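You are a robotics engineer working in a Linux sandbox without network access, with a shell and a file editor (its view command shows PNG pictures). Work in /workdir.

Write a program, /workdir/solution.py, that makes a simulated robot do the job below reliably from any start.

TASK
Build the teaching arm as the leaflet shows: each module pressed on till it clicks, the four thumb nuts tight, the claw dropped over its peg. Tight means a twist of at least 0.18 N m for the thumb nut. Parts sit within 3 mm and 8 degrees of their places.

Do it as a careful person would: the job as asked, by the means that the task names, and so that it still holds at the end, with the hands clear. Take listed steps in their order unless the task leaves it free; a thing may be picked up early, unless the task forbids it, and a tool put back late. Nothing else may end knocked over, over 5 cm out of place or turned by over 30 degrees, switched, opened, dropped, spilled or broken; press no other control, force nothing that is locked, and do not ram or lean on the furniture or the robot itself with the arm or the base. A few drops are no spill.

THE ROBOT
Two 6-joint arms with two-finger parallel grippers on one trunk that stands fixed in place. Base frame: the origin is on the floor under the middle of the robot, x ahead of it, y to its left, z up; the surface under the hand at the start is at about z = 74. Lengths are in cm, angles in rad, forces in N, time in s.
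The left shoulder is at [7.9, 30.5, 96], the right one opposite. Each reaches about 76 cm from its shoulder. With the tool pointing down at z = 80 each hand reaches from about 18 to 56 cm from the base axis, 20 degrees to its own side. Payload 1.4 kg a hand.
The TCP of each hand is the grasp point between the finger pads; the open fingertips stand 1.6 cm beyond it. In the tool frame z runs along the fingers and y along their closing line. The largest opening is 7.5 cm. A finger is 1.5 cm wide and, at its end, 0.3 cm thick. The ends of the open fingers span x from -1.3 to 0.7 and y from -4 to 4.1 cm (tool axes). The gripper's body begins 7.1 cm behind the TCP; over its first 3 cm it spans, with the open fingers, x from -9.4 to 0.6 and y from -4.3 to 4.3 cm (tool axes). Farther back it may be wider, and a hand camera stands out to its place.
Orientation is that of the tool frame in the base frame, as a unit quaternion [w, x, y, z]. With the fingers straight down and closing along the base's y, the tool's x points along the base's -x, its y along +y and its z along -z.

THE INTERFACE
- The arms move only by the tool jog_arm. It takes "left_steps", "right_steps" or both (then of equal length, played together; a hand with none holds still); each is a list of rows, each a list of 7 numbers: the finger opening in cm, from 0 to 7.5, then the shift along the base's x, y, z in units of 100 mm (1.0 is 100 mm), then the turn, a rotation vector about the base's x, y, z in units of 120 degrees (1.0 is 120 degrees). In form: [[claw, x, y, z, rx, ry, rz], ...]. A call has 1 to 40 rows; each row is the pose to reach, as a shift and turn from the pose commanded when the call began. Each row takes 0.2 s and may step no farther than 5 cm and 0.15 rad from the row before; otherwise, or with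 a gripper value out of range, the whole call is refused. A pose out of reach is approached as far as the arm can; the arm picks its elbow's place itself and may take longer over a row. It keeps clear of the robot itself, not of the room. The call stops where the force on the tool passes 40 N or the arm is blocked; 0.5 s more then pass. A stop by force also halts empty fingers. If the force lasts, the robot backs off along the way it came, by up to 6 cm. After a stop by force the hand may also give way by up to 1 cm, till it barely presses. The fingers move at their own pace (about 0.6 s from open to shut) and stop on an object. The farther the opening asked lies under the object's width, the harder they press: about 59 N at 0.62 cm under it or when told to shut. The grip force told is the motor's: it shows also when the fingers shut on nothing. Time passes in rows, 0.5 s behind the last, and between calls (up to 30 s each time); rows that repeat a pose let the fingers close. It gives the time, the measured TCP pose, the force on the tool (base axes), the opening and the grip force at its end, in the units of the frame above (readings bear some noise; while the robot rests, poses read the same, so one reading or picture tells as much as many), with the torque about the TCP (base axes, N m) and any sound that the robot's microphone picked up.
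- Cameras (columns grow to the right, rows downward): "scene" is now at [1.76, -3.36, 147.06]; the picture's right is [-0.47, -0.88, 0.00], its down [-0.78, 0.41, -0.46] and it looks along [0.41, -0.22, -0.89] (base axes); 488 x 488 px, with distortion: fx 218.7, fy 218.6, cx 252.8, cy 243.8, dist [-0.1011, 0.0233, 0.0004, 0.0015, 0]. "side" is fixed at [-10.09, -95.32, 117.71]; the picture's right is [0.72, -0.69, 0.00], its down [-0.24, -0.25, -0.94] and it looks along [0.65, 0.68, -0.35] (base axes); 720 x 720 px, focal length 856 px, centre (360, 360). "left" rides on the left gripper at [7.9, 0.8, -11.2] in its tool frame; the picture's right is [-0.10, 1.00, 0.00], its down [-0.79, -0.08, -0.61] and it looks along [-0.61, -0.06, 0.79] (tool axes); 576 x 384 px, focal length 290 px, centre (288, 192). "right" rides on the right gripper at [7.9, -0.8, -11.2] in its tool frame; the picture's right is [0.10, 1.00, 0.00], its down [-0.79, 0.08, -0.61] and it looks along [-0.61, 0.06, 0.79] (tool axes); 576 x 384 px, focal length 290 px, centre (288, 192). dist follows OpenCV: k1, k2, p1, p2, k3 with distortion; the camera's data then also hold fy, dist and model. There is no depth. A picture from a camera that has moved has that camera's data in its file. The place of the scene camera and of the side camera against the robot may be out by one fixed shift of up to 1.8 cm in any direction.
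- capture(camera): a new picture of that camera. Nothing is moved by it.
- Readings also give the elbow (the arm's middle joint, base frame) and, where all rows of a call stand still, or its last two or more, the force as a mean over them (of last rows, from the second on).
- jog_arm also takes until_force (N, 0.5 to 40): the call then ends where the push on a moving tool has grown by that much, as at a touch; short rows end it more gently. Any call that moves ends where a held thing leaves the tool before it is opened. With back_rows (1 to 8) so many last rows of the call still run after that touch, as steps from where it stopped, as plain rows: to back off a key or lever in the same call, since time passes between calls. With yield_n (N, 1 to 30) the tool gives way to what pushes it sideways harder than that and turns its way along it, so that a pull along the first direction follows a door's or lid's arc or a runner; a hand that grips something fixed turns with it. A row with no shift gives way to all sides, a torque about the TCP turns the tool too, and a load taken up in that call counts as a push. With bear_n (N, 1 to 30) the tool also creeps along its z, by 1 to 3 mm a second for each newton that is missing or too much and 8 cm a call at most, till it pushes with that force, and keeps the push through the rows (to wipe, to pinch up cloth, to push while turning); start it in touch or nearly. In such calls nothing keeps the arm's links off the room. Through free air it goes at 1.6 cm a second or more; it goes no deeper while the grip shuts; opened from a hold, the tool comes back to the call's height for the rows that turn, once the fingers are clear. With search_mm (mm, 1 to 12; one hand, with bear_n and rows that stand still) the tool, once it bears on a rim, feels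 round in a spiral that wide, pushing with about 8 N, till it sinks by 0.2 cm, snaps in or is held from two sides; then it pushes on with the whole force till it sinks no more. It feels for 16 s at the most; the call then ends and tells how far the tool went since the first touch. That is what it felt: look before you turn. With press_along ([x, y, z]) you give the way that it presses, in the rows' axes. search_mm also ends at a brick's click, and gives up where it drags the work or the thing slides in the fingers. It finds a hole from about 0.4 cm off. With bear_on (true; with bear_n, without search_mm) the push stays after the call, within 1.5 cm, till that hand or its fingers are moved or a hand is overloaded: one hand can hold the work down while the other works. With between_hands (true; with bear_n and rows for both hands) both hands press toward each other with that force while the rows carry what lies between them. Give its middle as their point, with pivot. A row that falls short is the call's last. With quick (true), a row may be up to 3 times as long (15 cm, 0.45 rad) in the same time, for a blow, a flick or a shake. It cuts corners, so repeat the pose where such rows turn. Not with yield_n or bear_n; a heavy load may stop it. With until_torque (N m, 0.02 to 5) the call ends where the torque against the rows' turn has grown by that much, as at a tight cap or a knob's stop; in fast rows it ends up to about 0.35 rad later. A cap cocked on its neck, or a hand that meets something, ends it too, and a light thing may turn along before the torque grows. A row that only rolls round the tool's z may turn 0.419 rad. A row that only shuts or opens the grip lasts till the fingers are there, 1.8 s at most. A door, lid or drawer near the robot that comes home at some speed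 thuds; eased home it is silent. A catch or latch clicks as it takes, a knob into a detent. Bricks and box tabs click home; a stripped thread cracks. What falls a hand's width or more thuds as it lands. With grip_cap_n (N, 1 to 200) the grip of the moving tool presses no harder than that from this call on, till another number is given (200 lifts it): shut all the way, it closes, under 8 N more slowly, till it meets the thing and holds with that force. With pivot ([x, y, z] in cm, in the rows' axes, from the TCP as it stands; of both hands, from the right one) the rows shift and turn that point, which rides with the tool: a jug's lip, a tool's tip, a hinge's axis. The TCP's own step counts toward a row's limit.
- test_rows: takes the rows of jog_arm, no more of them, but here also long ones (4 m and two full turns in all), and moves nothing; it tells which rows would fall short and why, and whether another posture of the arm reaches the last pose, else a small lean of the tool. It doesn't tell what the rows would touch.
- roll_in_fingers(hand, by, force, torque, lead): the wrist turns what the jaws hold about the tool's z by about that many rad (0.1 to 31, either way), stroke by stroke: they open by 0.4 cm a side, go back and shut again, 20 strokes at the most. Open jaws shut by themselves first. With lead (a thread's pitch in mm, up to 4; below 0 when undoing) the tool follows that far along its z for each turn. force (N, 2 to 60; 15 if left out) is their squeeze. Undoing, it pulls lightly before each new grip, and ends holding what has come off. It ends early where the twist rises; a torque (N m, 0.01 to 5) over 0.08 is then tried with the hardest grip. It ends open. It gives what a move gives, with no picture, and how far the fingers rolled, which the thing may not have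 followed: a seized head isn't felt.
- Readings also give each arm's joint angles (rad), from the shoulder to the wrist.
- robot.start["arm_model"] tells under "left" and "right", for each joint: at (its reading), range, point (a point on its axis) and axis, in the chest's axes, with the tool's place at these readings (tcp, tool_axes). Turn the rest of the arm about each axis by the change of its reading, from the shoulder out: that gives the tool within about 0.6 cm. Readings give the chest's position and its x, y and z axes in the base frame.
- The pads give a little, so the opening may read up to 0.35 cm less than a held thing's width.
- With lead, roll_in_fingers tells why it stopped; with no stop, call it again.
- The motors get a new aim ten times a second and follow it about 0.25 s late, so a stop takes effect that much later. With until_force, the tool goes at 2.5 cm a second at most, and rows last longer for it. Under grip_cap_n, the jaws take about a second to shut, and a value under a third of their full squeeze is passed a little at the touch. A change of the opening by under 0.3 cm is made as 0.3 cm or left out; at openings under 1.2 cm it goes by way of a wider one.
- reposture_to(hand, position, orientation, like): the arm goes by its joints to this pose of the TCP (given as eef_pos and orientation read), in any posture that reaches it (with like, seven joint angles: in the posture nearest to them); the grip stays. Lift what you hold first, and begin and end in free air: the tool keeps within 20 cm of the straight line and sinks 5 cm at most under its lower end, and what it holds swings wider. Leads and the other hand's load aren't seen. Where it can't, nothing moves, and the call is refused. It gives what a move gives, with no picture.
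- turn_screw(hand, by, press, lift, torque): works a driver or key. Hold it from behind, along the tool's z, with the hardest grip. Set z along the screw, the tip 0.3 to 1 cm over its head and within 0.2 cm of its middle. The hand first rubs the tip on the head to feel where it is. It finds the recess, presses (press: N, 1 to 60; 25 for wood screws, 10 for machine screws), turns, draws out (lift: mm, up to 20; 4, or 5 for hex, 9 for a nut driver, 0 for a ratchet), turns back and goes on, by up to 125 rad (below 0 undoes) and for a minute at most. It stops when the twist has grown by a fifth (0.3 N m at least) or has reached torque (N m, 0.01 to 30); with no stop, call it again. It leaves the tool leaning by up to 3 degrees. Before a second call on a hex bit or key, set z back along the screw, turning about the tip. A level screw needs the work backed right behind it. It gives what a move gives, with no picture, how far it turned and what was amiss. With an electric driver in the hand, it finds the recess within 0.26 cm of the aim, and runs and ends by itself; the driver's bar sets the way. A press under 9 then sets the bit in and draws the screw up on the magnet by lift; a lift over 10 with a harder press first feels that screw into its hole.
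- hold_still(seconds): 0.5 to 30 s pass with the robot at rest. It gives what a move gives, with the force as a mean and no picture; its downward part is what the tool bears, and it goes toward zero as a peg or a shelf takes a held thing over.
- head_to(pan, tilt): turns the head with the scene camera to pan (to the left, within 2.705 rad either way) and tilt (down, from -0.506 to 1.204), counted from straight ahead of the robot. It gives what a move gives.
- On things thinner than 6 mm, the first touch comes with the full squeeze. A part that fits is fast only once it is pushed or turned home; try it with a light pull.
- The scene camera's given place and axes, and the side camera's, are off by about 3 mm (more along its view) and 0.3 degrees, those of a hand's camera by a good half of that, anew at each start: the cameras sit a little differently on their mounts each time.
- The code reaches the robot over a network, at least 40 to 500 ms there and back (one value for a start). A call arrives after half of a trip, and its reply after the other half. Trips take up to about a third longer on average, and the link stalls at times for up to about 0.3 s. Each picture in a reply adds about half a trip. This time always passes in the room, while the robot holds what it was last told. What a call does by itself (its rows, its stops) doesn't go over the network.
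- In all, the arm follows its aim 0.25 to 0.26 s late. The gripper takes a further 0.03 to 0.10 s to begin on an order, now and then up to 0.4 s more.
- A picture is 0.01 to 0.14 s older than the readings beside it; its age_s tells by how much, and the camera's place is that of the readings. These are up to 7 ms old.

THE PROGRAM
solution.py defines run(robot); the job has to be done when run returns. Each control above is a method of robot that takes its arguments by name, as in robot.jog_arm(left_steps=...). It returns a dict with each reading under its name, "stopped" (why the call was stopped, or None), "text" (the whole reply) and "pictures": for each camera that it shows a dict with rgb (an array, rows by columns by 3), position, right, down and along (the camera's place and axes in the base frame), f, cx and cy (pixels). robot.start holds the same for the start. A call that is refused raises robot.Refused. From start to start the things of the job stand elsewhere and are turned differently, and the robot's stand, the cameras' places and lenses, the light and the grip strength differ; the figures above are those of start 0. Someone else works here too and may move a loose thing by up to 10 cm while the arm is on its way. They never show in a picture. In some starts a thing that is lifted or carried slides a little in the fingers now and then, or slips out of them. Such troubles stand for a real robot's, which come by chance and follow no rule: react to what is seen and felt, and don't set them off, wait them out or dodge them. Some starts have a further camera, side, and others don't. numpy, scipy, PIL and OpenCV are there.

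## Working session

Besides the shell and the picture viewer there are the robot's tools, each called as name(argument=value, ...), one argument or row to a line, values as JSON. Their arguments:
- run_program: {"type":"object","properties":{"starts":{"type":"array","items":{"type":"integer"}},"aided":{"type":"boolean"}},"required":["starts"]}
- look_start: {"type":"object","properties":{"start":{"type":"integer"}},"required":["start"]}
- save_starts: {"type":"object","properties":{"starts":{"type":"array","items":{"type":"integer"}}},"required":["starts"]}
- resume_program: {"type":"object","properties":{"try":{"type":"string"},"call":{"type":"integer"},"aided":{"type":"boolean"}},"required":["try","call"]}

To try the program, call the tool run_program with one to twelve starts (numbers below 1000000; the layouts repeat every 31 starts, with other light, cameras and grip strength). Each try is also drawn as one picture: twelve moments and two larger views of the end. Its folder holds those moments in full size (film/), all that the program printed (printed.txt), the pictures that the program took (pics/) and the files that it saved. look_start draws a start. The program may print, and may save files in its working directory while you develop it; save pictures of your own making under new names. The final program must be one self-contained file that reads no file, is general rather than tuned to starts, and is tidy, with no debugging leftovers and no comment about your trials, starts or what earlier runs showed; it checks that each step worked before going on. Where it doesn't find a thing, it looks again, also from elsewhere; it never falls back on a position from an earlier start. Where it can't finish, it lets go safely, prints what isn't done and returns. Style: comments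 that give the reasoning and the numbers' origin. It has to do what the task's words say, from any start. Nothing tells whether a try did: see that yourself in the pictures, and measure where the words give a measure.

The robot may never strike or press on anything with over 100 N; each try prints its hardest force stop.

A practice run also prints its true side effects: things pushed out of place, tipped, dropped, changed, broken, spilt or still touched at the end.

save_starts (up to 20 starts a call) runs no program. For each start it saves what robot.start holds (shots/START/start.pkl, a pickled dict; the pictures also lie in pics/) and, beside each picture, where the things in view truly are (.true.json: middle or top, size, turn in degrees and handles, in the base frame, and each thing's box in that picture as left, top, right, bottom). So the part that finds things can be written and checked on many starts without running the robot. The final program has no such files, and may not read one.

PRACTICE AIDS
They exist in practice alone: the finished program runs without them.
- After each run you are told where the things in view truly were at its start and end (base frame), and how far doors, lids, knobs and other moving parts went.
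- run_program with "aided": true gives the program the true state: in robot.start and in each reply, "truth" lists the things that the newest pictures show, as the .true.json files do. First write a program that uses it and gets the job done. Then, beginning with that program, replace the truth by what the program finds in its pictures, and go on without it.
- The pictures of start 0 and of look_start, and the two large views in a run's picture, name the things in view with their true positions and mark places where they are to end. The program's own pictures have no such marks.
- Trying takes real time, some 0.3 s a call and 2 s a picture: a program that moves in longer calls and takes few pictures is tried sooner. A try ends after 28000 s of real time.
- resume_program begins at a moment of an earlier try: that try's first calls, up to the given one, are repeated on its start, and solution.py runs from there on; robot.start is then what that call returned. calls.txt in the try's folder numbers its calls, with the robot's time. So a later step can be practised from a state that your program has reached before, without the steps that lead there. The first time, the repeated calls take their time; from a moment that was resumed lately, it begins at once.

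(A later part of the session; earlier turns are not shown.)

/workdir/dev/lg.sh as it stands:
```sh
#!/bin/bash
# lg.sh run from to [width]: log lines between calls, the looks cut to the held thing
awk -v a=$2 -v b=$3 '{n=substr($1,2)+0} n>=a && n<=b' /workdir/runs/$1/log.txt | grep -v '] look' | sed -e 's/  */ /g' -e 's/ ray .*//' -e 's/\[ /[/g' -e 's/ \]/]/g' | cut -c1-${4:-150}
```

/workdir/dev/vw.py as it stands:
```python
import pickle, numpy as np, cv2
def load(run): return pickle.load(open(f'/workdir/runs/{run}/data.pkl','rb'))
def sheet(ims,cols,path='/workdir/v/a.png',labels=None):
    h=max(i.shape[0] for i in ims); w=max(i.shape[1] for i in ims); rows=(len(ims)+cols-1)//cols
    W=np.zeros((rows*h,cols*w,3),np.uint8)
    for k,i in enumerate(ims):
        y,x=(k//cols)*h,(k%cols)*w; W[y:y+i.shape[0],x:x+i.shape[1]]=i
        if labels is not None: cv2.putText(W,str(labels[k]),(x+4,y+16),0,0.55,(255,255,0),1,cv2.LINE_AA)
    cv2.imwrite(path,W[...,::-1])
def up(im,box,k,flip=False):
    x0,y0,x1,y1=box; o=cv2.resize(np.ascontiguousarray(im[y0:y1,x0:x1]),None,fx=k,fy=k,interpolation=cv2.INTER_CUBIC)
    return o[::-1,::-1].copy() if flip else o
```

run_program(
  starts=[300,301,302,303,304,305,306,307,308,309,310,311],
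)

```text
start 300: the program ran to its end; ended at 394 s after 183 calls; force stops 0; side effects: none; picture: runs/037_start300/film.png
truly, at the start (base frame, cm): arm base middle [51.6, -2.1, 77.2], turned -104.0 degrees; battery pack middle [37.2, -9.2, 74.9], turned -109.0 degrees; spacer middle [56.8, 39.3, 76.7], turned -114.0 degrees; spacer middle [54.8, 34.7, 76.7], turned -114.0 degrees; spacer middle [52.8, 30.1, 76.7], turned -114.0 degrees; spacer middle [50.7, 25.5, 76.7], turned -114.0 degrees; deck plate middle [66.5, 21.9, 75.7], turned -94.0 degrees; claw middle [73.1, -29.5, 75.1], turned -69.0 degrees; control board middle [43.8, -32.2, 75.2], turned -134.0 degrees; radio module middle [50.8, -41.5, 75.0], turned -92.0 degrees; base servo middle [53.2, 16.1, 76.6], turned -109.0 degrees; thumb nut middle [51.7, 41.5, 75.4], turned -114.0 degrees; thumb nut middle [49.7, 37.0, 75.4], turned -114.0 degrees; thumb nut middle [47.6, 32.4, 75.4], turned -114.0 degrees; thumb nut middle [45.6, 27.8, 75.4], turned -114.0 degrees; turret disc middle [54.2, -22.7, 75.1], turned -110.0 degrees
truly, at the end (base frame, cm): arm base middle [51.6, -2.1, 77.2], turned -104.0 degrees; battery pack middle [37.2, -9.2, 74.9], turned -109.0 degrees; spacer middle [56.8, 39.3, 76.7], turned -114.0 degrees; spacer middle [54.8, 34.7, 76.7], turned -114.0 degrees; spacer middle [52.8, 30.1, 76.7], turned -114.0 degrees; spacer middle [50.7, 25.5, 76.7], turned -114.0 degrees; deck plate middle [33.0, -22.1, 74.3], turned -151.0 degrees; claw middle [73.1, -29.5, 75.1], turned -69.0 degrees; control board middle [43.8, -32.2, 75.2], turned -134.0 degrees; radio module middle [37.3, 14.1, 75.0], turned -121.0 degrees; base servo middle [33.2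, 30.0, 76.6], turned -90.0 degrees; thumb nut middle [51.7, 41.5, 75.4], turned -114.0 degrees; thumb nut middle [49.7, 37.0, 75.4], turned -114.0 degrees; thumb nut middle [47.6, 32.4, 75.4], turned -114.0 degrees; thumb nut middle [45.6, 27.8, 75.4], turned -114.0 degrees; turret disc middle [54.2, -22.7, 75.1], turned -110.0 degrees
recovered radio
recovered servo
recovered deck
The teaching arm is built.

start 301: the program ran to its end; ended at 382 s after 173 calls; force stops 0; side effects: none; picture: runs/037_start301/film.png
truly, at the start (base frame, cm): arm base middle [48.6, 3.4, 77.2], turned -86.0 degrees; battery pack middle [40.1, -15.7, 74.9], turned -95.0 degrees; spacer middle [50.2, 46.3, 76.7], turned -108.0 degrees; spacer middle [48.7, 41.6, 76.7], turned -108.0 degrees; spacer middle [47.1, 36.8, 76.7], turned -108.0 degrees; spacer middle [45.6, 32.0, 76.7], turned -108.0 degrees; deck plate middle [60.0, 26.1, 75.7], turned -90.0 degrees; claw middle [62.3, -30.6, 75.1], turned -61.0 degrees; control board middle [47.0, -23.0, 75.2], turned -84.0 degrees; radio module middle [33.3, -22.4, 75.0], turned -95.0 degrees; base servo middle [34.1, 18.3, 76.6], turned -84.0 degrees; thumb nut middle [44.8, 48.0, 75.4], turned -108.0 degrees; thumb nut middle [43.3, 43.3, 75.4], turned -108.0 degrees; thumb nut middle [41.8, 38.5, 75.4], turned -108.0 degrees; thumb nut middle [40.3, 33.7, 75.4], turned -108.0 degrees; turret disc middle [47.3, -14.7, 75.1], turned -95.0 degrees
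truly, at the end (base frame, cm): arm base middle [48.6, 3.4, 77.2], turned -86.0 degrees; battery pack middle [40.1, -15.7, 74.9], turned -95.0 degrees; spacer middle [50.2, 46.3, 76.7], turned -107.0 degrees; spacer middle [48.7, 41.6, 76.7], turned -107.0 degrees; spacer middle [47.2, 36.8, 76.7], turned -107.0 degrees; spacer middle [32.7, 30.9, 75.9], turned -1.0 degrees; deck plate middle [59.2, 25.0, 75.7], turned -90.0 degrees; claw middle [62.3, -30.6, 75.1], turned -61.0 degrees; control board middle [47.0, -23.0, 75.2], turned -84.0 degrees; radio module middle [31.4, -18.6, 74.7], turned -157.0 degrees; base servo middle [34.1, 18.3, 76.6], turned -84.0 degrees; thumb nut middle [44.8, 48.0, 75.4], turned -107.0 degrees; thumb nut middle [43.3, 43.3, 75.4], turned -107.0 degrees; thumb nut middle [41.8, 38.5, 75.4], turned -107.0 degrees; thumb nut middle [40.3, 33.7, 75.4], turned -107.0 degrees; turret disc middle [52.9, -14.5, 75.1], turned -77.0 degrees
recovered head
recovered spacer 1
EXC ValueError('max() iterable argument is empty')

start 302: the program ran to its end; ended at 456 s after 221 calls; force stops 0; side effects: none; picture: runs/037_start302/film.png
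truly, at the start (base frame, cm): arm base middle [58.3, -4.3, 77.2], turned -92.0 degrees; battery pack middle [43.6, -19.8, 74.9], turned -81.0 degrees; spacer middle [55.6, 35.7, 76.7], turned -94.0 degrees; spacer middle [55.3, 30.7, 76.7], turned -94.0 degrees; spacer middle [54.9, 25.7, 76.7], turned -94.0 degrees; spacer middle [54.5, 20.7, 76.7], turned -94.0 degrees; deck plate middle [71.8, 17.6, 75.7], turned -85.0 degrees; claw middle [65.7, -40.1, 75.1], turned -109.0 degrees; control board middle [41.9, -29.7, 75.2], turned -58.0 degrees; radio module middle [49.8, -44.0, 75.0], turned -79.0 degrees; base servo middle [47.3, 4.5, 76.6], turned -110.0 degrees; thumb nut middle [50.0, 36.1, 75.4], turned -94.0 degrees; thumb nut middle [49.7, 31.1, 75.4], turned -94.0 degrees; thumb nut middle [49.3, 26.1, 75.4], turned -94.0 degrees; thumb nut middle [49.0, 21.1, 75.4], turned -94.0 degrees; turret disc middle [59.5, -25.7, 75.1], turned -68.0 degrees
truly, at the end (base frame, cm): arm base middle [58.3, -4.3, 77.2], turned -92.0 degrees; battery pack middle [43.6, -19.8, 74.9], turned -81.0 degrees; spacer middle [55.6, 35.7, 76.7], turned -94.0 degrees; spacer middle [55.3, 30.7, 76.7], turned -94.0 degrees; spacer middle [54.9, 25.7, 76.7], turned -94.0 degrees; spacer middle [54.6, 20.7, 76.7], turned -94.0 degrees; deck plate middle [71.8, 17.6, 75.7], turned -85.0 degrees; claw middle [65.7, -40.1, 75.1], turned -109.0 degrees; control board middle [41.9, -29.7, 75.2], turned -58.0 degrees; radio module middle [33.6, -12.8, 75.0], turned -59.0 degrees; base servo middle [40.5, 27.2, 76.6], turned 91.0 degrees; thumb nut middle [50.0, 36.1, 75.4], turned -94.0 degrees; thumb nut middle [49.7, 31.1, 75.4], turned -94.0 degrees; thumb nut middle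 [49.3, 26.1, 75.4], turned -94.0 degrees; thumb nut middle [41.1, 3.3, 74.6], turned -84.0 degrees; turret disc middle [59.5, -25.7, 75.1], turned -68.0 degrees
recovered nut 1
servo: the servo is not where it was
recovered servo
recovered shoulder
recovered elbow
The teaching arm is built.

start 303: the program ran to its end; ended at 680 s after 251 calls; force stops 0; side effects: none; picture: runs/037_start303/film.png
truly, at the start (base frame, cm): arm base middle [48.5, -3.2, 77.2], turned -90.0 degrees; battery pack middle [36.9, -19.1, 74.9], turned -55.0 degrees; spacer middle [52.1, 40.0, 76.7], turned -94.0 degrees; spacer middle [51.8, 35.0, 76.7], turned -94.0 degrees; spacer middle [51.5, 30.0, 76.7], turned -94.0 degrees; spacer middle [51.1, 25.0, 76.7], turned -94.0 degrees; deck plate middle [61.2, 22.9, 75.7], turned -88.0 degrees; claw middle [63.1, -32.0, 75.1], turned -83.0 degrees; control board middle [44.6, -21.3, 75.2], turned -91.0 degrees; radio module middle [47.0, -33.3, 75.0], turned -85.0 degrees; base servo middle [35.3, 12.2, 76.6], turned -67.0 degrees; thumb nut middle [46.6, 40.3, 75.4], turned -94.0 degrees; thumb nut middle [46.2, 35.3, 75.4], turned -94.0 degrees; thumb nut middle [45.9, 30.4, 75.4], turned -94.0 degrees; thumb nut middle [45.6, 25.4, 75.4], turned -94.0 degrees; turret disc middle [54.6, -19.8, 75.1], turned -116.0 degrees
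truly, at the end (base frame, cm): arm base middle [48.5, -3.2, 77.2], turned -90.0 degrees; battery pack middle [37.6, -27.3, 74.9], turned -90.0 degrees; spacer middle [52.1, 40.0, 76.7], turned -94.0 degrees; spacer middle [51.8, 35.0, 76.7], turned -94.0 degrees; spacer middle [50.7, 30.0, 76.8], turned -93.0 degrees; spacer middle [51.1, 25.0, 76.7], turned -94.0 degrees; deck plate middle [61.2, 22.9, 75.7], turned -88.0 degrees; claw middle [63.1, -32.0, 75.1], turned -83.0 degrees; control board middle [44.6, -21.3, 75.2], turned -91.0 degrees; radio module middle [46.9, -33.5, 75.0], turned -89.0 degrees; base servo middle [35.3, 12.2, 76.6], turned -67.0 degrees; thumb nut middle [46.6, 40.3, 75.4], turned -94.0 degrees; thumb nut middle [46.2, 35.3, 75.4], turned -94.0 degrees; thumb nut middle [45.9, 30.4, 75.4], turned -94.0 degrees; thumb nut middle [45.6, 25.4, 75.4], turned -94.0 degrees; turret disc middle [54.7, -19.7, 75.1], turned -117.0 degrees
recovered shoulder
recovered battery
elbow: the elbow is not where it was
elbow: the elbow is not where it was
elbow: the elbow is not where it was
elbow: the elbow is not where it was
elbow: the elbow is not where it was
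FAILED elbow
upper: the upper is not where it was
recovered upper
The teaching arm is built.

start 304: the program ran to its end; ended at 643 s after 272 calls; force stops 0; side effects: none; picture: runs/037_start304/film.png
truly, at the start (base frame, cm): arm base middle [53.1, -5.6, 77.2], turned -93.0 degrees; battery pack middle [38.4, -15.4, 74.9], turned -98.0 degrees; spacer middle [46.1, 35.3, 76.7], turned -81.0 degrees; spacer middle [46.9, 30.4, 76.7], turned -81.0 degrees; spacer middle [47.7, 25.5, 76.7], turned -81.0 degrees; spacer middle [48.5, 20.5, 76.7], turned -81.0 degrees; deck plate middle [60.2, 16.2, 75.7], turned -86.0 degrees; claw middle [71.7, -35.7, 75.1], turned -79.0 degrees; control board middle [35.1, -33.7, 75.2], turned -61.0 degrees; radio module middle [42.6, -37.9, 75.0], turned -125.0 degrees; base servo middle [42.7, 10.6, 76.6], turned -112.0 degrees; thumb nut middle [40.6, 34.5, 75.4], turned -81.0 degrees; thumb nut middle [41.4, 29.5, 75.4], turned -81.0 degrees; thumb nut middle [42.1, 24.6, 75.4], turned -81.0 degrees; thumb nut middle [42.9, 19.6, 75.4], turned -81.0 degrees; turret disc middle [49.0, -22.0, 75.1], turned -78.0 degrees
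truly, at the end (base frame, cm): arm base middle [53.1, -5.6, 77.2], turned -93.0 degrees; battery pack middle [38.4, -15.4, 74.9], turned -98.0 degrees; spacer middle [46.1, 35.3, 76.7], turned -81.0 degrees; spacer middle [46.9, 30.4, 76.7], turned -81.0 degrees; spacer middle [47.7, 25.5, 76.7], turned -81.0 degrees; spacer middle [48.5, 20.5, 76.7], turned -81.0 degrees; deck plate middle [37.1, -1.6, 74.3], turned 120.0 degrees; claw middle [33.5, 14.8, 75.1], turned -32.0 degrees; control board middle [35.1, -33.7, 75.2], turned -61.0 degrees; radio module middle [42.6, -37.9, 75.0], turned -125.0 degrees; base servo middle [40.9, 10.5, 76.6], turned -120.0 degrees; thumb nut middle [40.6, 34.5, 75.4], turned -81.0 degrees; thumb nut middle [41.4, 29.5, 75.4], turned -81.0 degrees; thumb nut middle [42.1, 24.6, 75.4], turned -81.0 degrees; thumb nut middle [42.9, 19.6, 75.4], turned -81.0 degrees; turret disc middle [48.9, -21.8, 75.1], turned -79.0 degrees
recovered servo
recovered head
shoulder: it lies toppled over
shoulder: it lies toppled over
shoulder: it lies toppled over
recovered shoulder
The teaching arm is built.

start 305: the program ran to its end; ended at 394 s after 183 calls; force stops 0; side effects: none; picture: runs/037_start305/film.png
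truly, at the start (base frame, cm): arm base middle [52.0, -6.3, 77.2], turned -84.0 degrees; battery pack middle [39.9, -26.8, 74.9], turned -69.0 degrees; spacer middle [47.7, 34.3, 76.7], turned -94.0 degrees; spacer middle [47.3, 29.3, 76.7], turned -94.0 degrees; spacer middle [46.9, 24.3, 76.7], turned -94.0 degrees; spacer middle [46.5, 19.4, 76.7], turned -94.0 degrees; deck plate middle [58.2, 15.5, 75.7], turned -103.0 degrees; claw middle [72.5, -35.1, 75.1], turned -128.0 degrees; control board middle [46.0, -29.2, 75.2], turned -90.0 degrees; radio module middle [47.3, -39.8, 75.0], turned -91.0 degrees; base servo middle [48.3, 12.0, 76.6], turned -82.0 degrees; thumb nut middle [42.1, 34.7, 75.4], turned -94.0 degrees; thumb nut middle [41.7, 29.8, 75.4], turned -94.0 degrees; thumb nut middle [41.3, 24.8, 75.4], turned -94.0 degrees; thumb nut middle [40.9, 19.8, 75.4], turned -94.0 degrees; turret disc middle [53.0, -26.1, 75.1], turned -114.0 degrees
truly, at the end (base frame, cm): arm base middle [52.0, -6.3, 77.2], turned -84.0 degrees; battery pack middle [39.9, -26.8, 74.9], turned -69.0 degrees; spacer middle [47.7, 34.4, 76.7], turned -94.0 degrees; spacer middle [47.3, 29.4, 76.7], turned -94.0 degrees; spacer middle [46.9, 24.4, 76.7], turned -94.0 degrees; spacer middle [46.6, 19.4, 76.7], turned -94.0 degrees; deck plate middle [58.2, 15.5, 75.7], turned -103.0 degrees; claw middle [72.5, -35.1, 75.1], turned -128.0 degrees; control board middle [33.5, -30.4, 75.2], turned -89.0 degrees; radio module middle [33.2, -14.7, 75.0], turned -59.0 degrees; base servo middle [45.2, 9.4, 76.6], turned -120.0 degrees; thumb nut middle [42.1, 34.8, 75.4], turned -94.0 degrees; thumb nut middle [41.7, 29.8, 75.4], turned -94.0 degrees; thumb nut middle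 [41.4, 24.8, 75.4], turned -94.0 degrees; thumb nut middle [41.1, 19.9, 75.4], turned -93.0 degrees; turret disc middle [53.0, -26.1, 75.1], turned -114.0 degrees
recovered radio
recovered forearm
recovered servo
recovered board
The teaching arm is built.

start 306: the program ran to its end; ended at 336 s after 167 calls; force stops 0; side effects: none; picture: runs/037_start306/film.png
truly, at the start (base frame, cm): arm base middle [50.9, 4.4, 77.2], turned -88.0 degrees; battery pack middle [43.9, -14.9, 74.9], turned -79.0 degrees; spacer middle [49.0, 43.7, 76.7], turned -94.0 degrees; spacer middle [48.7, 38.7, 76.7], turned -94.0 degrees; spacer middle [48.3, 33.7, 76.7], turned -94.0 degrees; spacer middle [48.0, 28.8, 76.7], turned -94.0 degrees; deck plate middle [58.0, 28.0, 75.7], turned -89.0 degrees; claw middle [65.8, -29.8, 75.1], turned -95.0 degrees; control board middle [33.2, -17.0, 75.2], turned -95.0 degrees; radio module middle [35.3, -25.3, 75.0], turned -109.0 degrees; base servo middle [36.7, 11.5, 76.6], turned -84.0 degrees; thumb nut middle [43.4, 44.1, 75.4], turned -94.0 degrees; thumb nut middle [43.1, 39.1, 75.4], turned -94.0 degrees; thumb nut middle [42.8, 34.1, 75.4], turned -94.0 degrees; thumb nut middle [42.4, 29.1, 75.4], turned -94.0 degrees; turret disc middle [56.4, -14.0, 75.1], turned -111.0 degrees
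truly, at the end (base frame, cm): arm base middle [50.9, 4.4, 77.2], turned -88.0 degrees; battery pack middle [43.9, -14.9, 74.9], turned -79.0 degrees; spacer middle [49.0, 43.7, 76.7], turned -94.0 degrees; spacer middle [48.7, 38.7, 76.7], turned -94.0 degrees; spacer middle [48.4, 33.7, 76.7], turned -94.0 degrees; spacer middle [48.0, 28.8, 76.7], turned -94.0 degrees; deck plate middle [58.0, 28.0, 75.7], turned -89.0 degrees; claw middle [65.8, -29.8, 75.1], turned -95.0 degrees; control board middle [33.2, -17.0, 75.2], turned -95.0 degrees; radio module middle [35.3, -25.3, 75.0], turned -109.0 degrees; base servo middle [36.7, 11.5, 76.6], turned -84.0 degrees; thumb nut middle [43.4, 44.1, 75.4], turned -94.0 degrees; thumb nut middle [43.1, 39.1, 75.4], turned -94.0 degrees; thumb nut middle [42.8, 34.1, 75.4], turned -94.0 degrees; thumb nut middle [33.2, 4.6, 74.6], turned -130.0 degrees; turret disc middle [56.4, -14.0, 75.1], turned -111.0 degrees
recovered upper
elbow: it lies toppled over
elbow: it lies toppled over
elbow: it lies toppled over
elbow: it lies toppled over
elbow: it lies toppled over
FAILED elbow
recovered shoulder
recovered nut 1
The teaching arm is built.

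start 307: the program ran to its end; ended at 448 s after 208 calls; force stops 0; side effects: none; picture: runs/037_start307/film.png
truly, at the start (base frame, cm): arm base middle [54.0, -5.5, 77.2], turned -74.0 degrees; battery pack middle [41.6, -25.9, 74.9], turned -64.0 degrees; spacer middle [49.4, 35.1, 76.7], turned -80.0 degrees; spacer middle [50.3, 30.2, 76.7], turned -80.0 degrees; spacer middle [51.1, 25.2, 76.7], turned -80.0 degrees; spacer middle [51.9, 20.3, 76.7], turned -80.0 degrees; deck plate middle [63.7, 18.0, 75.7], turned -75.0 degrees; claw middle [59.3, -38.4, 75.1], turned -91.0 degrees; control board middle [43.7, -37.8, 75.2], turned -96.0 degrees; radio module middle [44.1, -45.9, 75.0], turned -86.0 degrees; base servo middle [42.6, 12.3, 76.6], turned -78.0 degrees; thumb nut middle [43.9, 34.1, 75.4], turned -80.0 degrees; thumb nut middle [44.7, 29.2, 75.4], turned -80.0 degrees; thumb nut middle [45.6, 24.3, 75.4], turned -80.0 degrees; thumb nut middle [46.4, 19.4, 75.4], turned -80.0 degrees; turret disc middle [56.1, -22.9, 75.1], turned -90.0 degrees
truly, at the end (base frame, cm): arm base middle [54.0, -5.5, 77.2], turned -74.0 degrees; battery pack middle [41.6, -25.9, 74.9], turned -64.0 degrees; spacer middle [49.4, 35.1, 76.7], turned -80.0 degrees; spacer middle [50.3, 30.2, 76.7], turned -80.0 degrees; spacer middle [51.1, 25.2, 76.7], turned -80.0 degrees; spacer middle [51.9, 20.3, 76.7], turned -80.0 degrees; deck plate middle [33.7, 22.0, 74.3], turned -178.0 degrees; claw middle [34.6, -33.3, 75.1], turned -89.0 degrees; control board middle [43.6, -37.9, 75.2], turned -98.0 degrees; radio module middle [37.9, 10.3, 75.0], turned -29.0 degrees; base servo middle [42.6, 12.3, 76.6], turned -78.0 degrees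; thumb nut middle [43.9, 34.1, 75.4], turned -80.0 degrees; thumb nut middle [44.7, 29.2, 75.4], turned -80.0 degrees; thumb nut middle [45.6, 24.3, 75.4], turned -80.0 degrees; thumb nut middle [46.4, 19.4, 75.4], turned -80.0 degrees; turret disc middle [56.1, -22.9, 75.1], turned -90.0 degrees
recovered claw
recovered radio
elbow: it lies toppled over
elbow: it lies toppled over
elbow: it lies toppled over
elbow: it lies toppled over
elbow: it lies toppled over
FAILED elbow
recovered upper
The teaching arm is built.

start 308: the program ran to its end; ended at 469 s after 213 calls; force stops 0; side effects: none; picture: runs/037_start308/film.png
truly, at the start (base frame, cm): arm base middle [48.6, -5.5, 77.2], turned -91.0 degrees; battery pack middle [41.3, -21.8, 74.9], turned -94.0 degrees; spacer middle [47.1, 37.6, 76.7], turned -78.0 degrees; spacer middle [48.1, 32.7, 76.7], turned -78.0 degrees; spacer middle [49.1, 27.8, 76.7], turned -78.0 degrees; spacer middle [50.2, 22.9, 76.7], turned -78.0 degrees; deck plate middle [63.3, 13.4, 75.7], turned -99.0 degrees; claw middle [63.2, -36.3, 75.1], turned -127.0 degrees; control board middle [33.6, -22.2, 75.2], turned -83.0 degrees; radio module middle [36.3, -30.4, 75.0], turned -126.0 degrees; base servo middle [50.8, 12.2, 76.6], turned -102.0 degrees; thumb nut middle [41.6, 36.5, 75.4], turned -78.0 degrees; thumb nut middle [42.6, 31.6, 75.4], turned -78.0 degrees; thumb nut middle [43.7, 26.7, 75.4], turned -78.0 degrees; thumb nut middle [44.7, 21.8, 75.4], turned -78.0 degrees; turret disc middle [48.0, -24.9, 75.1], turned -74.0 degrees
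truly, at the end (base frame, cm): arm base middle [48.6, -5.5, 77.2], turned -91.0 degrees; battery pack middle [41.3, -21.8, 74.9], turned -94.0 degrees; spacer middle [47.1, 37.6, 76.7], turned -78.0 degrees; spacer middle [48.1, 32.7, 76.7], turned -78.0 degrees; spacer middle [49.1, 27.8, 76.7], turned -78.0 degrees; spacer middle [50.2, 22.9, 76.7], turned -78.0 degrees; deck plate middle [63.3, 13.4, 75.7], turned -99.0 degrees; claw middle [63.2, -36.3, 75.1], turned -127.0 degrees; control board middle [33.6, -22.2, 75.2], turned -83.0 degrees; radio module middle [36.5, -9.6, 75.0], turned -59.0 degrees; base servo middle [32.5, -37.6, 76.6], turned -90.0 degrees; thumb nut middle [41.6, 36.5, 75.4], turned -78.0 degrees; thumb nut middle [42.6, 31.6, 75.4], turned -78.0 degrees; thumb nut middle [43.7, 26.7, 75.4], turned -78.0 degrees; thumb nut middle [44.7, 21.8, 75.4], turned -78.0 degrees; turret disc middle [44.6, -33.5, 75.1], turned -120.0 degrees
recovered radio
recovered servo
disc: it lies elsewhere than thought
recovered disc
recovered elbow
The teaching arm is built.

start 309: the program ran to its end; ended at 426 s after 191 calls; force stops 0; side effects: none; picture: runs/037_start309/film.png
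truly, at the start (base frame, cm): arm base middle [54.8, -0.1, 77.2], turned -102.0 degrees; battery pack middle [38.9, -8.7, 74.9], turned -56.0 degrees; spacer middle [41.6, 41.5, 76.7], turned -55.0 degrees; spacer middle [44.5, 37.5, 76.7], turned -55.0 degrees; spacer middle [47.4, 33.4, 76.7], turned -55.0 degrees; spacer middle [50.3, 29.3, 76.7], turned -55.0 degrees; deck plate middle [60.9, 21.6, 75.7], turned -86.0 degrees; claw middle [70.7, -26.5, 75.1], turned -94.0 degrees; control board middle [40.4, -33.1, 75.2], turned -84.0 degrees; radio module middle [47.0, -40.3, 75.0], turned -75.0 degrees; base servo middle [36.6, 10.2, 76.6], turned -90.0 degrees; thumb nut middle [37.0, 38.3, 75.4], turned -55.0 degrees; thumb nut middle [39.9, 34.2, 75.4], turned -55.0 degrees; thumb nut middle [42.8, 30.1, 75.4], turned -55.0 degrees; thumb nut middle [45.7, 26.1, 75.4], turned -55.0 degrees; turret disc middle [51.5, -19.2, 75.1], turned -98.0 degrees
truly, at the end (base frame, cm): 
recovered upper
nut 1: it lies toppled over
nut 1: it lies toppled over
nut 1: it lies toppled over
nut 1: it lies toppled over
nut 1: it lies toppled over
FAILED nut 1
recovered radio
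The teaching arm is built.

start 310: the program ran to its end; ended at 304 s after 153 calls; force stops 0; side effects: none; picture: runs/037_start310/film.png
truly, at the start (base frame, cm): arm base middle [47.9, -25.8, 77.2], turned -97.0 degrees; battery pack middle [45.4, -44.8, 74.9], turned -81.0 degrees; spacer middle [45.3, 14.5, 76.7], turned -83.0 degrees; spacer middle [45.9, 9.6, 76.7], turned -83.0 degrees; spacer middle [46.6, 4.6, 76.7], turned -83.0 degrees; spacer middle [47.2, -0.4, 76.7], turned -83.0 degrees; deck plate middle [61.6, -2.4, 75.7], turned -96.0 degrees; claw middle [61.9, -56.5, 75.1], turned -112.0 degrees; control board middle [39.5, -56.0, 75.2], turned -87.0 degrees; radio module middle [49.6, -68.2, 75.0], turned -79.0 degrees; base servo middle [36.7, -22.4, 76.6], turned -101.0 degrees; thumb nut middle [39.8, 13.8, 75.4], turned -83.0 degrees; thumb nut middle [40.4, 8.9, 75.4], turned -83.0 degrees; thumb nut middle [41.0, 3.9, 75.4], turned -83.0 degrees; thumb nut middle [41.6, -1.0, 75.4], turned -83.0 degrees; turret disc middle [60.8, -33.8, 75.1], turned -111.0 degrees
truly, at the end (base frame, cm): arm base middle [47.9, -25.8, 77.2], turned -97.0 degrees; battery pack middle [45.4, -44.8, 74.9], turned -81.0 degrees; spacer middle [45.3, 14.5, 76.7], turned -83.0 degrees; spacer middle [45.9, 9.6, 76.7], turned -83.0 degrees; spacer middle [46.5, 4.6, 76.7], turned -83.0 degrees; spacer middle [47.2, -0.4, 76.7], turned -83.0 degrees; deck plate middle [61.6, -2.4, 75.7], turned -96.0 degrees; claw middle [61.9, -56.5, 75.1], turned -112.0 degrees; control board middle [39.5, -56.0, 75.2], turned -87.0 degrees; radio module middle [44.7, -9.7, 75.0], turned -61.0 degrees; base servo middle [36.5, -13.5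, 76.6], turned -61.0 degrees; thumb nut middle [39.8, 13.8, 75.4], turned -83.0 degrees; thumb nut middle [40.4, 8.9, 75.4], turned -83.0 degrees; thumb nut middle [41.0, 3.9, 75.4], turned -83.0 degrees; thumb nut middle [32.8, -1.2, 74.6], turned -117.0 degrees; turret disc middle [60.8, -33.8, 75.1], turned -111.0 degrees
recovered servo
recovered nut 1
recovered radio
The teaching arm is built.

start 311: the program ran to its end; ended at 459 s after 182 calls; force stops 0; side effects: none; picture: runs/037_start311/film.png
truly, at the start (base frame, cm): arm base middle [51.8, -12.6, 77.2], turned -80.0 degrees; battery pack middle [44.2, -31.9, 74.9], turned -84.0 degrees; spacer middle [51.6, 29.0, 76.7], turned -95.0 degrees; spacer middle [51.1, 24.1, 76.7], turned -95.0 degrees; spacer middle [50.6, 19.1, 76.7], turned -95.0 degrees; spacer middle [50.2, 14.1, 76.7], turned -95.0 degrees; deck plate middle [72.3, 11.4, 75.7], turned -119.0 degrees; claw middle [68.5, -45.8, 75.1], turned -79.0 degrees; control board middle [49.6, -32.8, 75.2], turned -87.0 degrees; radio module middle [41.3, -46.8, 75.0], turned -68.0 degrees; base servo middle [60.5, 8.6, 76.6], turned -76.0 degrees; thumb nut middle [46.0, 29.6, 75.4], turned -95.0 degrees; thumb nut middle [45.5, 24.6, 75.4], turned -95.0 degrees; thumb nut middle [45.1, 19.6, 75.4], turned -95.0 degrees; thumb nut middle [44.6, 14.6, 75.4], turned -95.0 degrees; turret disc middle [60.6, -29.0, 75.1], turned -90.0 degrees
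truly, at the end (base frame, cm): arm base middle [51.8, -12.6, 77.2], turned -80.0 degrees; battery pack middle [44.2, -31.9, 74.9], turned -84.0 degrees; spacer middle [51.6, 29.0, 76.7], turned -95.0 degrees; spacer middle [51.1, 24.1, 76.7], turned -95.0 degrees; spacer middle [50.6, 19.1, 76.7], turned -95.0 degrees; spacer middle [50.2, 14.1, 76.7], turned -95.0 degrees; deck plate middle [72.3, 11.4, 75.7], turned -119.0 degrees; claw middle [37.7, -16.6, 75.1], turned -59.0 degrees; control board middle [49.6, -32.8, 75.2], turned -87.0 degrees; radio module middle [33.6, -44.8, 75.0], turned 62.0 degrees; base servo middle [37.7, 10.8, 76.6], turned -119.0 degrees; thumb nut middle [46.0, 29.6, 75.4], turned -95.0 degrees; thumb nut middle [45.5, 24.6, 75.4], turned -95.0 degrees; thumb nut middle [45.1, 19.6, 75.4], turned -95.0 degrees; thumb nut middle [44.6, 14.6, 75.4], turned -95.0 degrees; turret disc middle [60.8, -28.8, 75.1], turned -95.0 degrees
shoulder: it lies toppled over
shoulder: it lies toppled over
shoulder: it lies toppled over
shoulder: it lies toppled over
shoulder: it lies toppled over
FAILED shoulder
recovered claw
recovered radio
The teaching arm is built.
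```

```bash
cd /workdir/runs; for r in 037_*; do echo "== $r"; grep -E "#####|examined|righting|Traceback|Error" $r/log.txt | cut -c1-150 | sed 's/| fit.*//; s/ [0-9]*s\]/]/' ; done | cut -c1-130 | head -330
```

```text
== 037_start300
[27] ##### dropping radio (0.05 4.34 1.90|-13.4 4.1 -3.3)
[39]    examined radio 4 [ 47.5  -44.93  74.61] 86.8
[39] ===== righting radio 4 4
[52] ===== righting radio 4 0
[84] ##### recovered radio [37.07 14.33 74.03]
[91] ##### dropping servo (-0.29 -4.19 2.55|12.4 1.5 7.8)
[103]    examined servo 1 [53.22 16.09 74.94] 90.0
[103] ===== righting servo 1 0
[129] ##### recovered servo [32.88 30.26 74.  ]
[133] ##### SETBACK the head is not where it was | run:2710 pick:2406 confirm:1203
[140] ##### dropping elbow (-0.63 -1.61 2.93|1.4 7.4 3.6)
[141] ##### SETBACK the arm cannot reach that far | run:2716 steer:1090 rows_for:1072
[157] ##### dropping deck (-3.64 -6.15 2.11|-16.9 -33.2 9.2)
[169]    examined deck 0 [61.19 17.84 75.12] 14.3
[182] ##### recovered deck [ 33.1  -22.    74.04]
== 037_start301
[30] ##### dropping head (-0.46 -1.62 1.89|-8.2 -1.2 -8.9)
[42]    examined head 2 [57.41 33.75 75.3 ] 90.8
[42] ===== righting head 2 2
[55] ===== righting head 2 0
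[86] ##### recovered head [36.92 -6.05 74.03]
[93] ##### SETBACK the arm cannot reach that far | run:2713 rows_for:1072
[108] ##### dropping spacer 1 (0.56 -7.67 2.26|5.8 16.2 -8.5)
[120]    examined spacer 1 1 [45.92 25.07 74.61] 90.5
[120] ===== righting spacer 1 1 0
[149] ##### recovered spacer 1 [32.74 30.15 74.01]
[156] ##### dropping deck (-0.88 -1.69 1.73|-8.8 7.7 -0.8)
[157] ##### SETBACK the arm cannot reach that far | run:2716 steer:1090 rows_for:1072
[166] ##### dropping radio (0.60 0.95 2.47|1.4 19.8 12.6)
[171] ##### SETBACK max() iterable argument is empty | run:2716 free_hands:2514 set_aside:2494
[173] Traceback (most recent call last):
ValueError: max() iterable argument is empty
== 037_start302
[29] ##### SETBACK the arm cannot reach that far | run:2713 rows_for:1072
[45] ##### dropping nut 1 (2.48 -7.33 1.94|-16.3 1.5 -13.9)
[57]    examined nut 1 0 [51.73 14.93 74.01] 0.0
[70] ##### recovered nut 1 [41.09  2.6  74.01]
[77] ##### dropping servo (0.03 -0.03 2.37|1.7 -11.3 18.5)
[89]    examined servo 2 [51.22 12.13 74.96] 91.5
[89] ===== righting servo 2 2
[99]    examined servo 2 [43.49 14.3  75.04] 92.1
[99] ===== righting servo 2 2
[112] ===== righting servo 2 0
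[139] ##### recovered servo [40.99 26.45 74.  ]
[147] ##### dropping shoulder (0.25 5.55 2.99|27.2 16.4 -12.8)
[159]    examined shoulder 3 [ 56.67 -34.27  76.1 ] 89.9
[159] ===== righting shoulder 3 0
[187] ##### recovered shoulder [33.18  2.   74.04]
[195] ##### dropping elbow (-1.38 -6.03 1.76|18.0 -4.9 -11.1)
[207]    examined elbow 0 [64.8  24.11 73.98] 0.1
[220] ##### recovered elbow [44.94 10.53 74.  ]
== 037_start303
[27] ##### dropping shoulder (-0.71 3.99 2.03|-17.4 -22.6 4.6)
[39]    examined shoulder 0 [ 51.31 -25.02  74.03] 0.1
[52] ##### recovered shoulder [ 32.65 -11.79  74.03]
[60] ##### SETBACK the arm cannot reach that far | run:2713 rows_for:1072
[75] ##### dropping battery (1.62 2.21 1.03|2.5 11.0 7.3)
[87]    examined battery 0 [ 38.22 -17.52  74.  ] 0.1
[100] ##### recovered battery [ 36.7  -27.42  74.  ]
[108] ##### dropping elbow (-1.26 -5.23 2.46|20.3 -28.1 -0.3)
[120]    examined elbow 4 [53.11 28.54 76.5 ] 92.2
[120] ===== righting elbow 4 4
[130]    examined elbow 4 [53.32 28.67 76.41] 92.0
[130] ===== righting elbow 4 0
[141]    examined elbow 4 [53.41 28.69 76.43] 89.8
[141] ===== righting elbow 4 0
[152]    examined elbow 4 [53.34 28.61 76.46] 90.9
[152] ===== righting elbow 4 4
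[162]    examined elbow 4 [53.4  28.59 76.52] 91.6
[162] ===== righting elbow 4 4
[164] ##### FAILED elbow
[172] ##### dropping upper (-0.53 1.99 2.74|-1.2 -1.7 12.1)
[184]    examined upper 0 [ 57.5  -39.77  73.99] 0.2
[207]    examined upper 1 [ 53.16 -31.34  75.42] 89.8
[207] ===== righting upper 1 1
[221] ===== righting upper 1 0
[250] ##### recovered upper [ 53.01 -31.54  74.03]
== 037_start304
[27] ##### dropping servo (2.84 -4.50 1.11|6.1 -1.4 12.5)
[39]    examined servo 0 [44.57  7.93 74.  ] 0.1
[52] ##### recovered servo [40.9  10.48 74.  ]
[59] ##### SETBACK the arm cannot reach that far | run:2713 rows_for:1072
[73] ##### dropping head (-0.64 -3.71 3.03|28.3 4.5 -32.6)
[85]    examined head 4 [57.61 40.91 75.08] 90.7
[85] ===== righting head 4 4
[99] ===== righting head 4 0
[129] ##### recovered head [ 45.08 -29.62  74.03]
[136] ##### SETBACK the arm cannot reach that far | run:2713 rows_for:1072
[153] ##### dropping shoulder (-0.09 4.59 1.67|7.7 13.6 -11.9)
[165]    examined shoulder 3 [ 51.16 -23.93  76.08] 90.4
[173]    examined shoulder 3 [ 51.15 -23.93  76.1 ] 90.4
[173] ===== righting shoulder 3 3
[188] ===== righting shoulder 3 3
[210]    examined shoulder 3 [ 58.99 -25.52  76.07] 90.5
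[210] ===== righting shoulder 3 3
[225] ===== righting shoulder 3 3
[240] ===== righting shoulder 3 0
[271] ##### recovered shoulder [ 57.42 -25.66  74.01]
== 037_start305
[28] ##### dropping radio (1.13 7.45 2.90|1.3 18.2 -2.1)
[40]    examined radio 0 [ 39.73 -34.4   74.02] 0.1
[53] ##### recovered radio [ 32.63 -14.92  74.03]
[60] ##### dropping forearm (-1.48 2.72 1.44|3.6 2.5 1.0)
[72]    examined forearm 0 [ 60.73 -23.36  74.01] 0.2
[85] ##### recovered forearm [29.65 11.19 74.06]
[93] ##### dropping servo (0.71 -3.76 2.03|-6.7 2.1 -8.0)
[105]    examined servo 1 [47.73  8.34 74.95] 90.0
[105] ===== righting servo 1 0
[134] ##### recovered servo [44.88  8.98 74.  ]
[142] ##### SETBACK the arm cannot reach that far | run:2713 rows_for:1072
[156] ##### dropping board (1.17 4.18 1.23|5.0 -14.3 9.5)
[168]    examined board 0 [ 45.42 -27.51  74.04] 0.4
[182] ##### recovered board [ 32.85 -30.67  74.01]
== 037_start306
[29] ##### dropping upper (-1.31 6.82 2.70|23.2 4.3 -2.2)
[41]    examined upper 0 [ 58.31 -30.4   74.  ] 0.3
[54] ##### recovered upper [36.77 -7.99 74.04]
[62] ##### dropping elbow (-0.97 -2.41 2.54|-9.9 -12.8 28.9)
[74]    examined elbow 1 [63.89 35.04 75.19] 90.7
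[82]    examined elbow 1 [63.89 35.03 75.2 ] 90.5
[90]    examined elbow 1 [62.07 33.62 75.22] 88.3
[98]    examined elbow 1 [63.88 34.97 75.21] 90.8
[98] ##### FAILED elbow
[106] ##### dropping shoulder (-0.06 2.19 1.58|22.5 25.2 1.7)
[118]    examined shoulder 0 [ 51.35 -20.32  74.02] 0.1
[131] ##### recovered shoulder [36.91 -0.28 74.04]
[133] ##### SETBACK it lies elsewhere than thought | run:2710 pick:2412
[141] ##### dropping nut 1 (0.75 -2.23 1.47|-17.7 17.8 -5.2)
[153]    examined nut 1 0 [43.68 27.09 74.79] 0.4
[166] ##### recovered nut 1 [33.    4.22 74.01]
== 037_start307
[28] ##### dropping claw (-0.79 5.05 2.78|20.6 -44.0 5.9)
[40]    examined claw 0 [ 57.96 -31.89  74.32] 8.1
[53] ##### recovered claw [ 32.89 -31.87  74.  ]
[60] ##### dropping radio (1.90 7.10 3.82|26.9 24.6 11.2)
[72]    examined radio 5 [ 46.86 -35.78  75.93] 179.4
[72] ===== righting radio 5 2
[87] ===== righting radio 2 0
[117] ##### recovered radio [36.98  9.33 74.03]
[124] ##### SETBACK the arm cannot reach that far | run:2713 rows_for:1072
[138] ##### dropping elbow (-0.35 -1.47 2.12|10.3 8.0 0.9)
[150]    examined elbow 3 [63.86 32.97 75.55] 89.8
[158]    examined elbow 3 [63.84 32.98 75.55] 89.8
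[166]    examined elbow 3 [63.85 32.98 75.55] 90.0
[174]    examined elbow 3 [63.83 32.98 75.57] 90.1
[174] ##### FAILED elbow
[182] ##### dropping upper (0.34 7.65 1.29|-13.0 17.3 15.4)
[194]    examined upper 0 [ 52.38 -36.51  74.02] 0.4
[207] ##### recovered upper [32.99  1.04 74.04]
== 037_start308
[28] ##### dropping radio (0.68 1.36 2.35|-2.6 9.3 -3.5)
[40]    examined radio 0 [ 38.35 -30.15  74.01] 0.1
[53] ##### recovered radio [36.98 -9.66 74.03]
[61] ##### dropping servo (-0.42 -3.58 2.50|1.7 -8.4 -4.1)
[73]    examined servo 2 [51.38 10.53 75.01] 91.8
[73] ===== righting servo 2 2
[86] ===== righting servo 2 0
[118] ##### recovered servo [ 32.82 -37.55  74.  ]
[125] ##### dropping disc (0.26 5.55 3.14|1.1 -3.4 18.3)
[137]    examined disc 0 [ 48.57 -21.41  74.  ] 0.2
[152] ##### recovered disc [ 44.81 -33.56  74.03]
[159] ##### SETBACK the arm cannot reach that far | run:2713 rows_for:1072
[174] ##### dropping elbow (-1.01 -4.12 3.03|-20.6 -7.7 8.8)
[186]    examined elbow 4 [67.7  24.74 75.57] 90.1
[186] ===== righting elbow 4 0
[212] ##### recovered elbow [33.11 -5.4  74.01]
== 037_start309
[29] ##### SETBACK the arm cannot reach that far | run:2713 rows_for:1072
[44] ##### dropping upper (0.50 6.06 2.55|-8.0 10.8 -24.8)
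[56]    examined upper 0 [ 51.75 -35.84  74.04] 0.1
[69] ##### recovered upper [41.02  0.1  74.04]
[77] ##### dropping nut 1 (1.61 -4.68 3.32|12.7 27.9 16.1)
[89]    examined nut 1 2 [43.02 22.32 75.2 ] 90.2
[97]    examined nut 1 2 [43.02 22.33 75.23] 90.2
[105]    examined nut 1 2 [43.03 22.32 75.2 ] 90.2
[113]    examined nut 1 2 [43.04 22.31 75.19] 90.3
[113] ##### FAILED nut 1
[121] ##### SETBACK the arm cannot reach that far | run:2713 rows_for:1072
[136] ##### dropping radio (1.27 6.64 1.29|27.7 25.5 27.4)
[148]    examined radio 1 [ 42.94 -34.28  75.16] 90.2
[148] ===== righting radio 1 1
[161] ===== righting radio 1 0
[190] ##### recovered radio [32.75  4.25 74.04]
== 037_start310
[29] ##### dropping servo (-2.21 0.59 1.79|17.5 8.2 2.1)
[41]    examined servo 0 [ 35.24 -20.3   74.  ] 0.1
[54] ##### recovered servo [ 36.92 -12.81  74.  ]
[61] ##### dropping nut 1 (1.21 -4.27 2.11|10.7 -14.2 -7.7)
[73]    examined nut 1 0 [41.84 -5.24 74.02] 0.0
[87] ##### recovered nut 1 [32.83 -0.64 74.01]
[95] ##### dropping radio (-0.48 7.57 2.40|11.8 -8.5 -5.2)
[107]    examined radio 0 [ 50.32 -61.12  74.03] 0.1
[120] ##### recovered radio [44.94 -8.8  74.03]
[128] ##### dropping elbow (-1.77 -5.01 1.33|-0.9 7.0 3.5)
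[129] ##### SETBACK the arm cannot reach that far | run:2716 steer:1090 rows_for:1072
[145] ##### SETBACK the arm cannot reach that far | run:2713 rows_for:1072
== 037_start311
[28] ##### dropping shoulder (-1.88 7.70 2.87|-13.4 10.1 10.8)
[40]    examined shoulder 2 [ 56.28 -33.58  75.38] 91.0
[48]    examined shoulder 2 [ 56.27 -33.58  75.37] 90.9
[56]    examined shoulder 2 [ 56.28 -33.56  75.37] 90.7
[64]    examined shoulder 2 [ 56.27 -33.56  75.39] 90.8
[64] ##### FAILED shoulder
[72] ##### SETBACK the arm cannot reach that far | run:2713 rows_for:1072
[89] ##### dropping claw (-0.62 1.24 2.58|5.3 -0.6 -19.2)
[101]    examined claw 0 [ 66.81 -44.96  74.  ] 0.1
[115] ##### recovered claw [ 36.32 -15.14  74.  ]
[122] ##### dropping radio (0.44 1.36 1.44|-18.1 -9.3 11.8)
[134]    examined radio 5 [ 43.44 -50.79  75.82] 179.8
[134] ===== righting radio 5 1
[149] ===== righting radio 1 0
[179] ##### recovered radio [ 32.82 -45.26  74.03]
[181] ##### SETBACK it lies elsewhere than thought | run:2710 pick:2412
```

```bash
cd /workdir/dev; bash lg.sh 037_start301 160 173 170 | tail -32; python ovs.py 3 576 384 1 037_start303:118 037_start303:120 037_start306:74 037_start307:150 037_start309:89 037_start311:40 037_start304:165 037_start301:169 037_start300:133; cat ovs.py
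```

```text
[161 362s] approach (1.25 -0.03 -4.48|-0.4 -0.6 -0.5) moved (-0.00 0.00 0.00|0.0 0.0 -0.0)
[163 364s] approach (0.58 -0.15 -2.09|-0.3 0.3 -0.3) moved (-0.00 0.00 0.00|-0.0 -0.0 0.0)
[164 368s] gripped 1.34 49.7 [-3.1 -0.8 3.4] (0.00 -0.01 0.08|0.3 -0.1 0.2)
[166 369s] lifted (0.00 -0.01 -0.02|0.1 -0.1 0.0) 0.81 1.34
[166 369s] ##### dropping radio (0.60 0.95 2.47|1.4 19.8 12.6)
[171 379s] ##### SETBACK max() iterable argument is empty | run:2716 free_hands:2514 set_aside:2494
[173 382s] Traceback (most recent call last):
[173 382s] real 585 cpu 39
import sys,cv2,numpy as np
from vw import sheet
# usage: ovs.py cols w h scale run:call ...   crop about the TCP in the (flipped, 2x) overlays
cols,w,h,k=int(sys.argv[1]),int(sys.argv[2]),int(sys.argv[3]),float(sys.argv[4]); ims=[];lab=[]; run=None
for a in sys.argv[5:]:
    if ':' in a: run,a=a.split(':')
    im=cv2.imread(f'/workdir/runs/{run}/ov/{a}.jpg')[...,::-1]; cy=min(430,768-h//2) if h<768 else 384
    ims.append(cv2.resize(im[max(0,cy-h//2):cy+h//2,576-w//2:576+w//2],None,fx=k,fy=k,interpolation=cv2.INTER_AREA)); lab.append(run[-7:]+':'+a)
sheet(ims,cols,labels=lab)[ WARN:0@0.052] global loadsave.cpp:275 findDecoder imread_('/workdir/runs/037_start301/ov/169.jpg'): can't open/read file: check file path/integrity
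Traceback (most recent call last):
  File "/workdir/dev/ovs.py", line 7, in <module>
    im=cv2.imread(f'/workdir/runs/{run}/ov/{a}.jpg')[...,::-1]; cy=min(430,768-h//2) if h<768 else 384
       ~~~~~~~~~~~~~~~~~~~~~~~~~~~~~~~~~~~~~~~~~~~~~^^^^^^^^^^
TypeError: 'NoneType' object is not subscriptable
```

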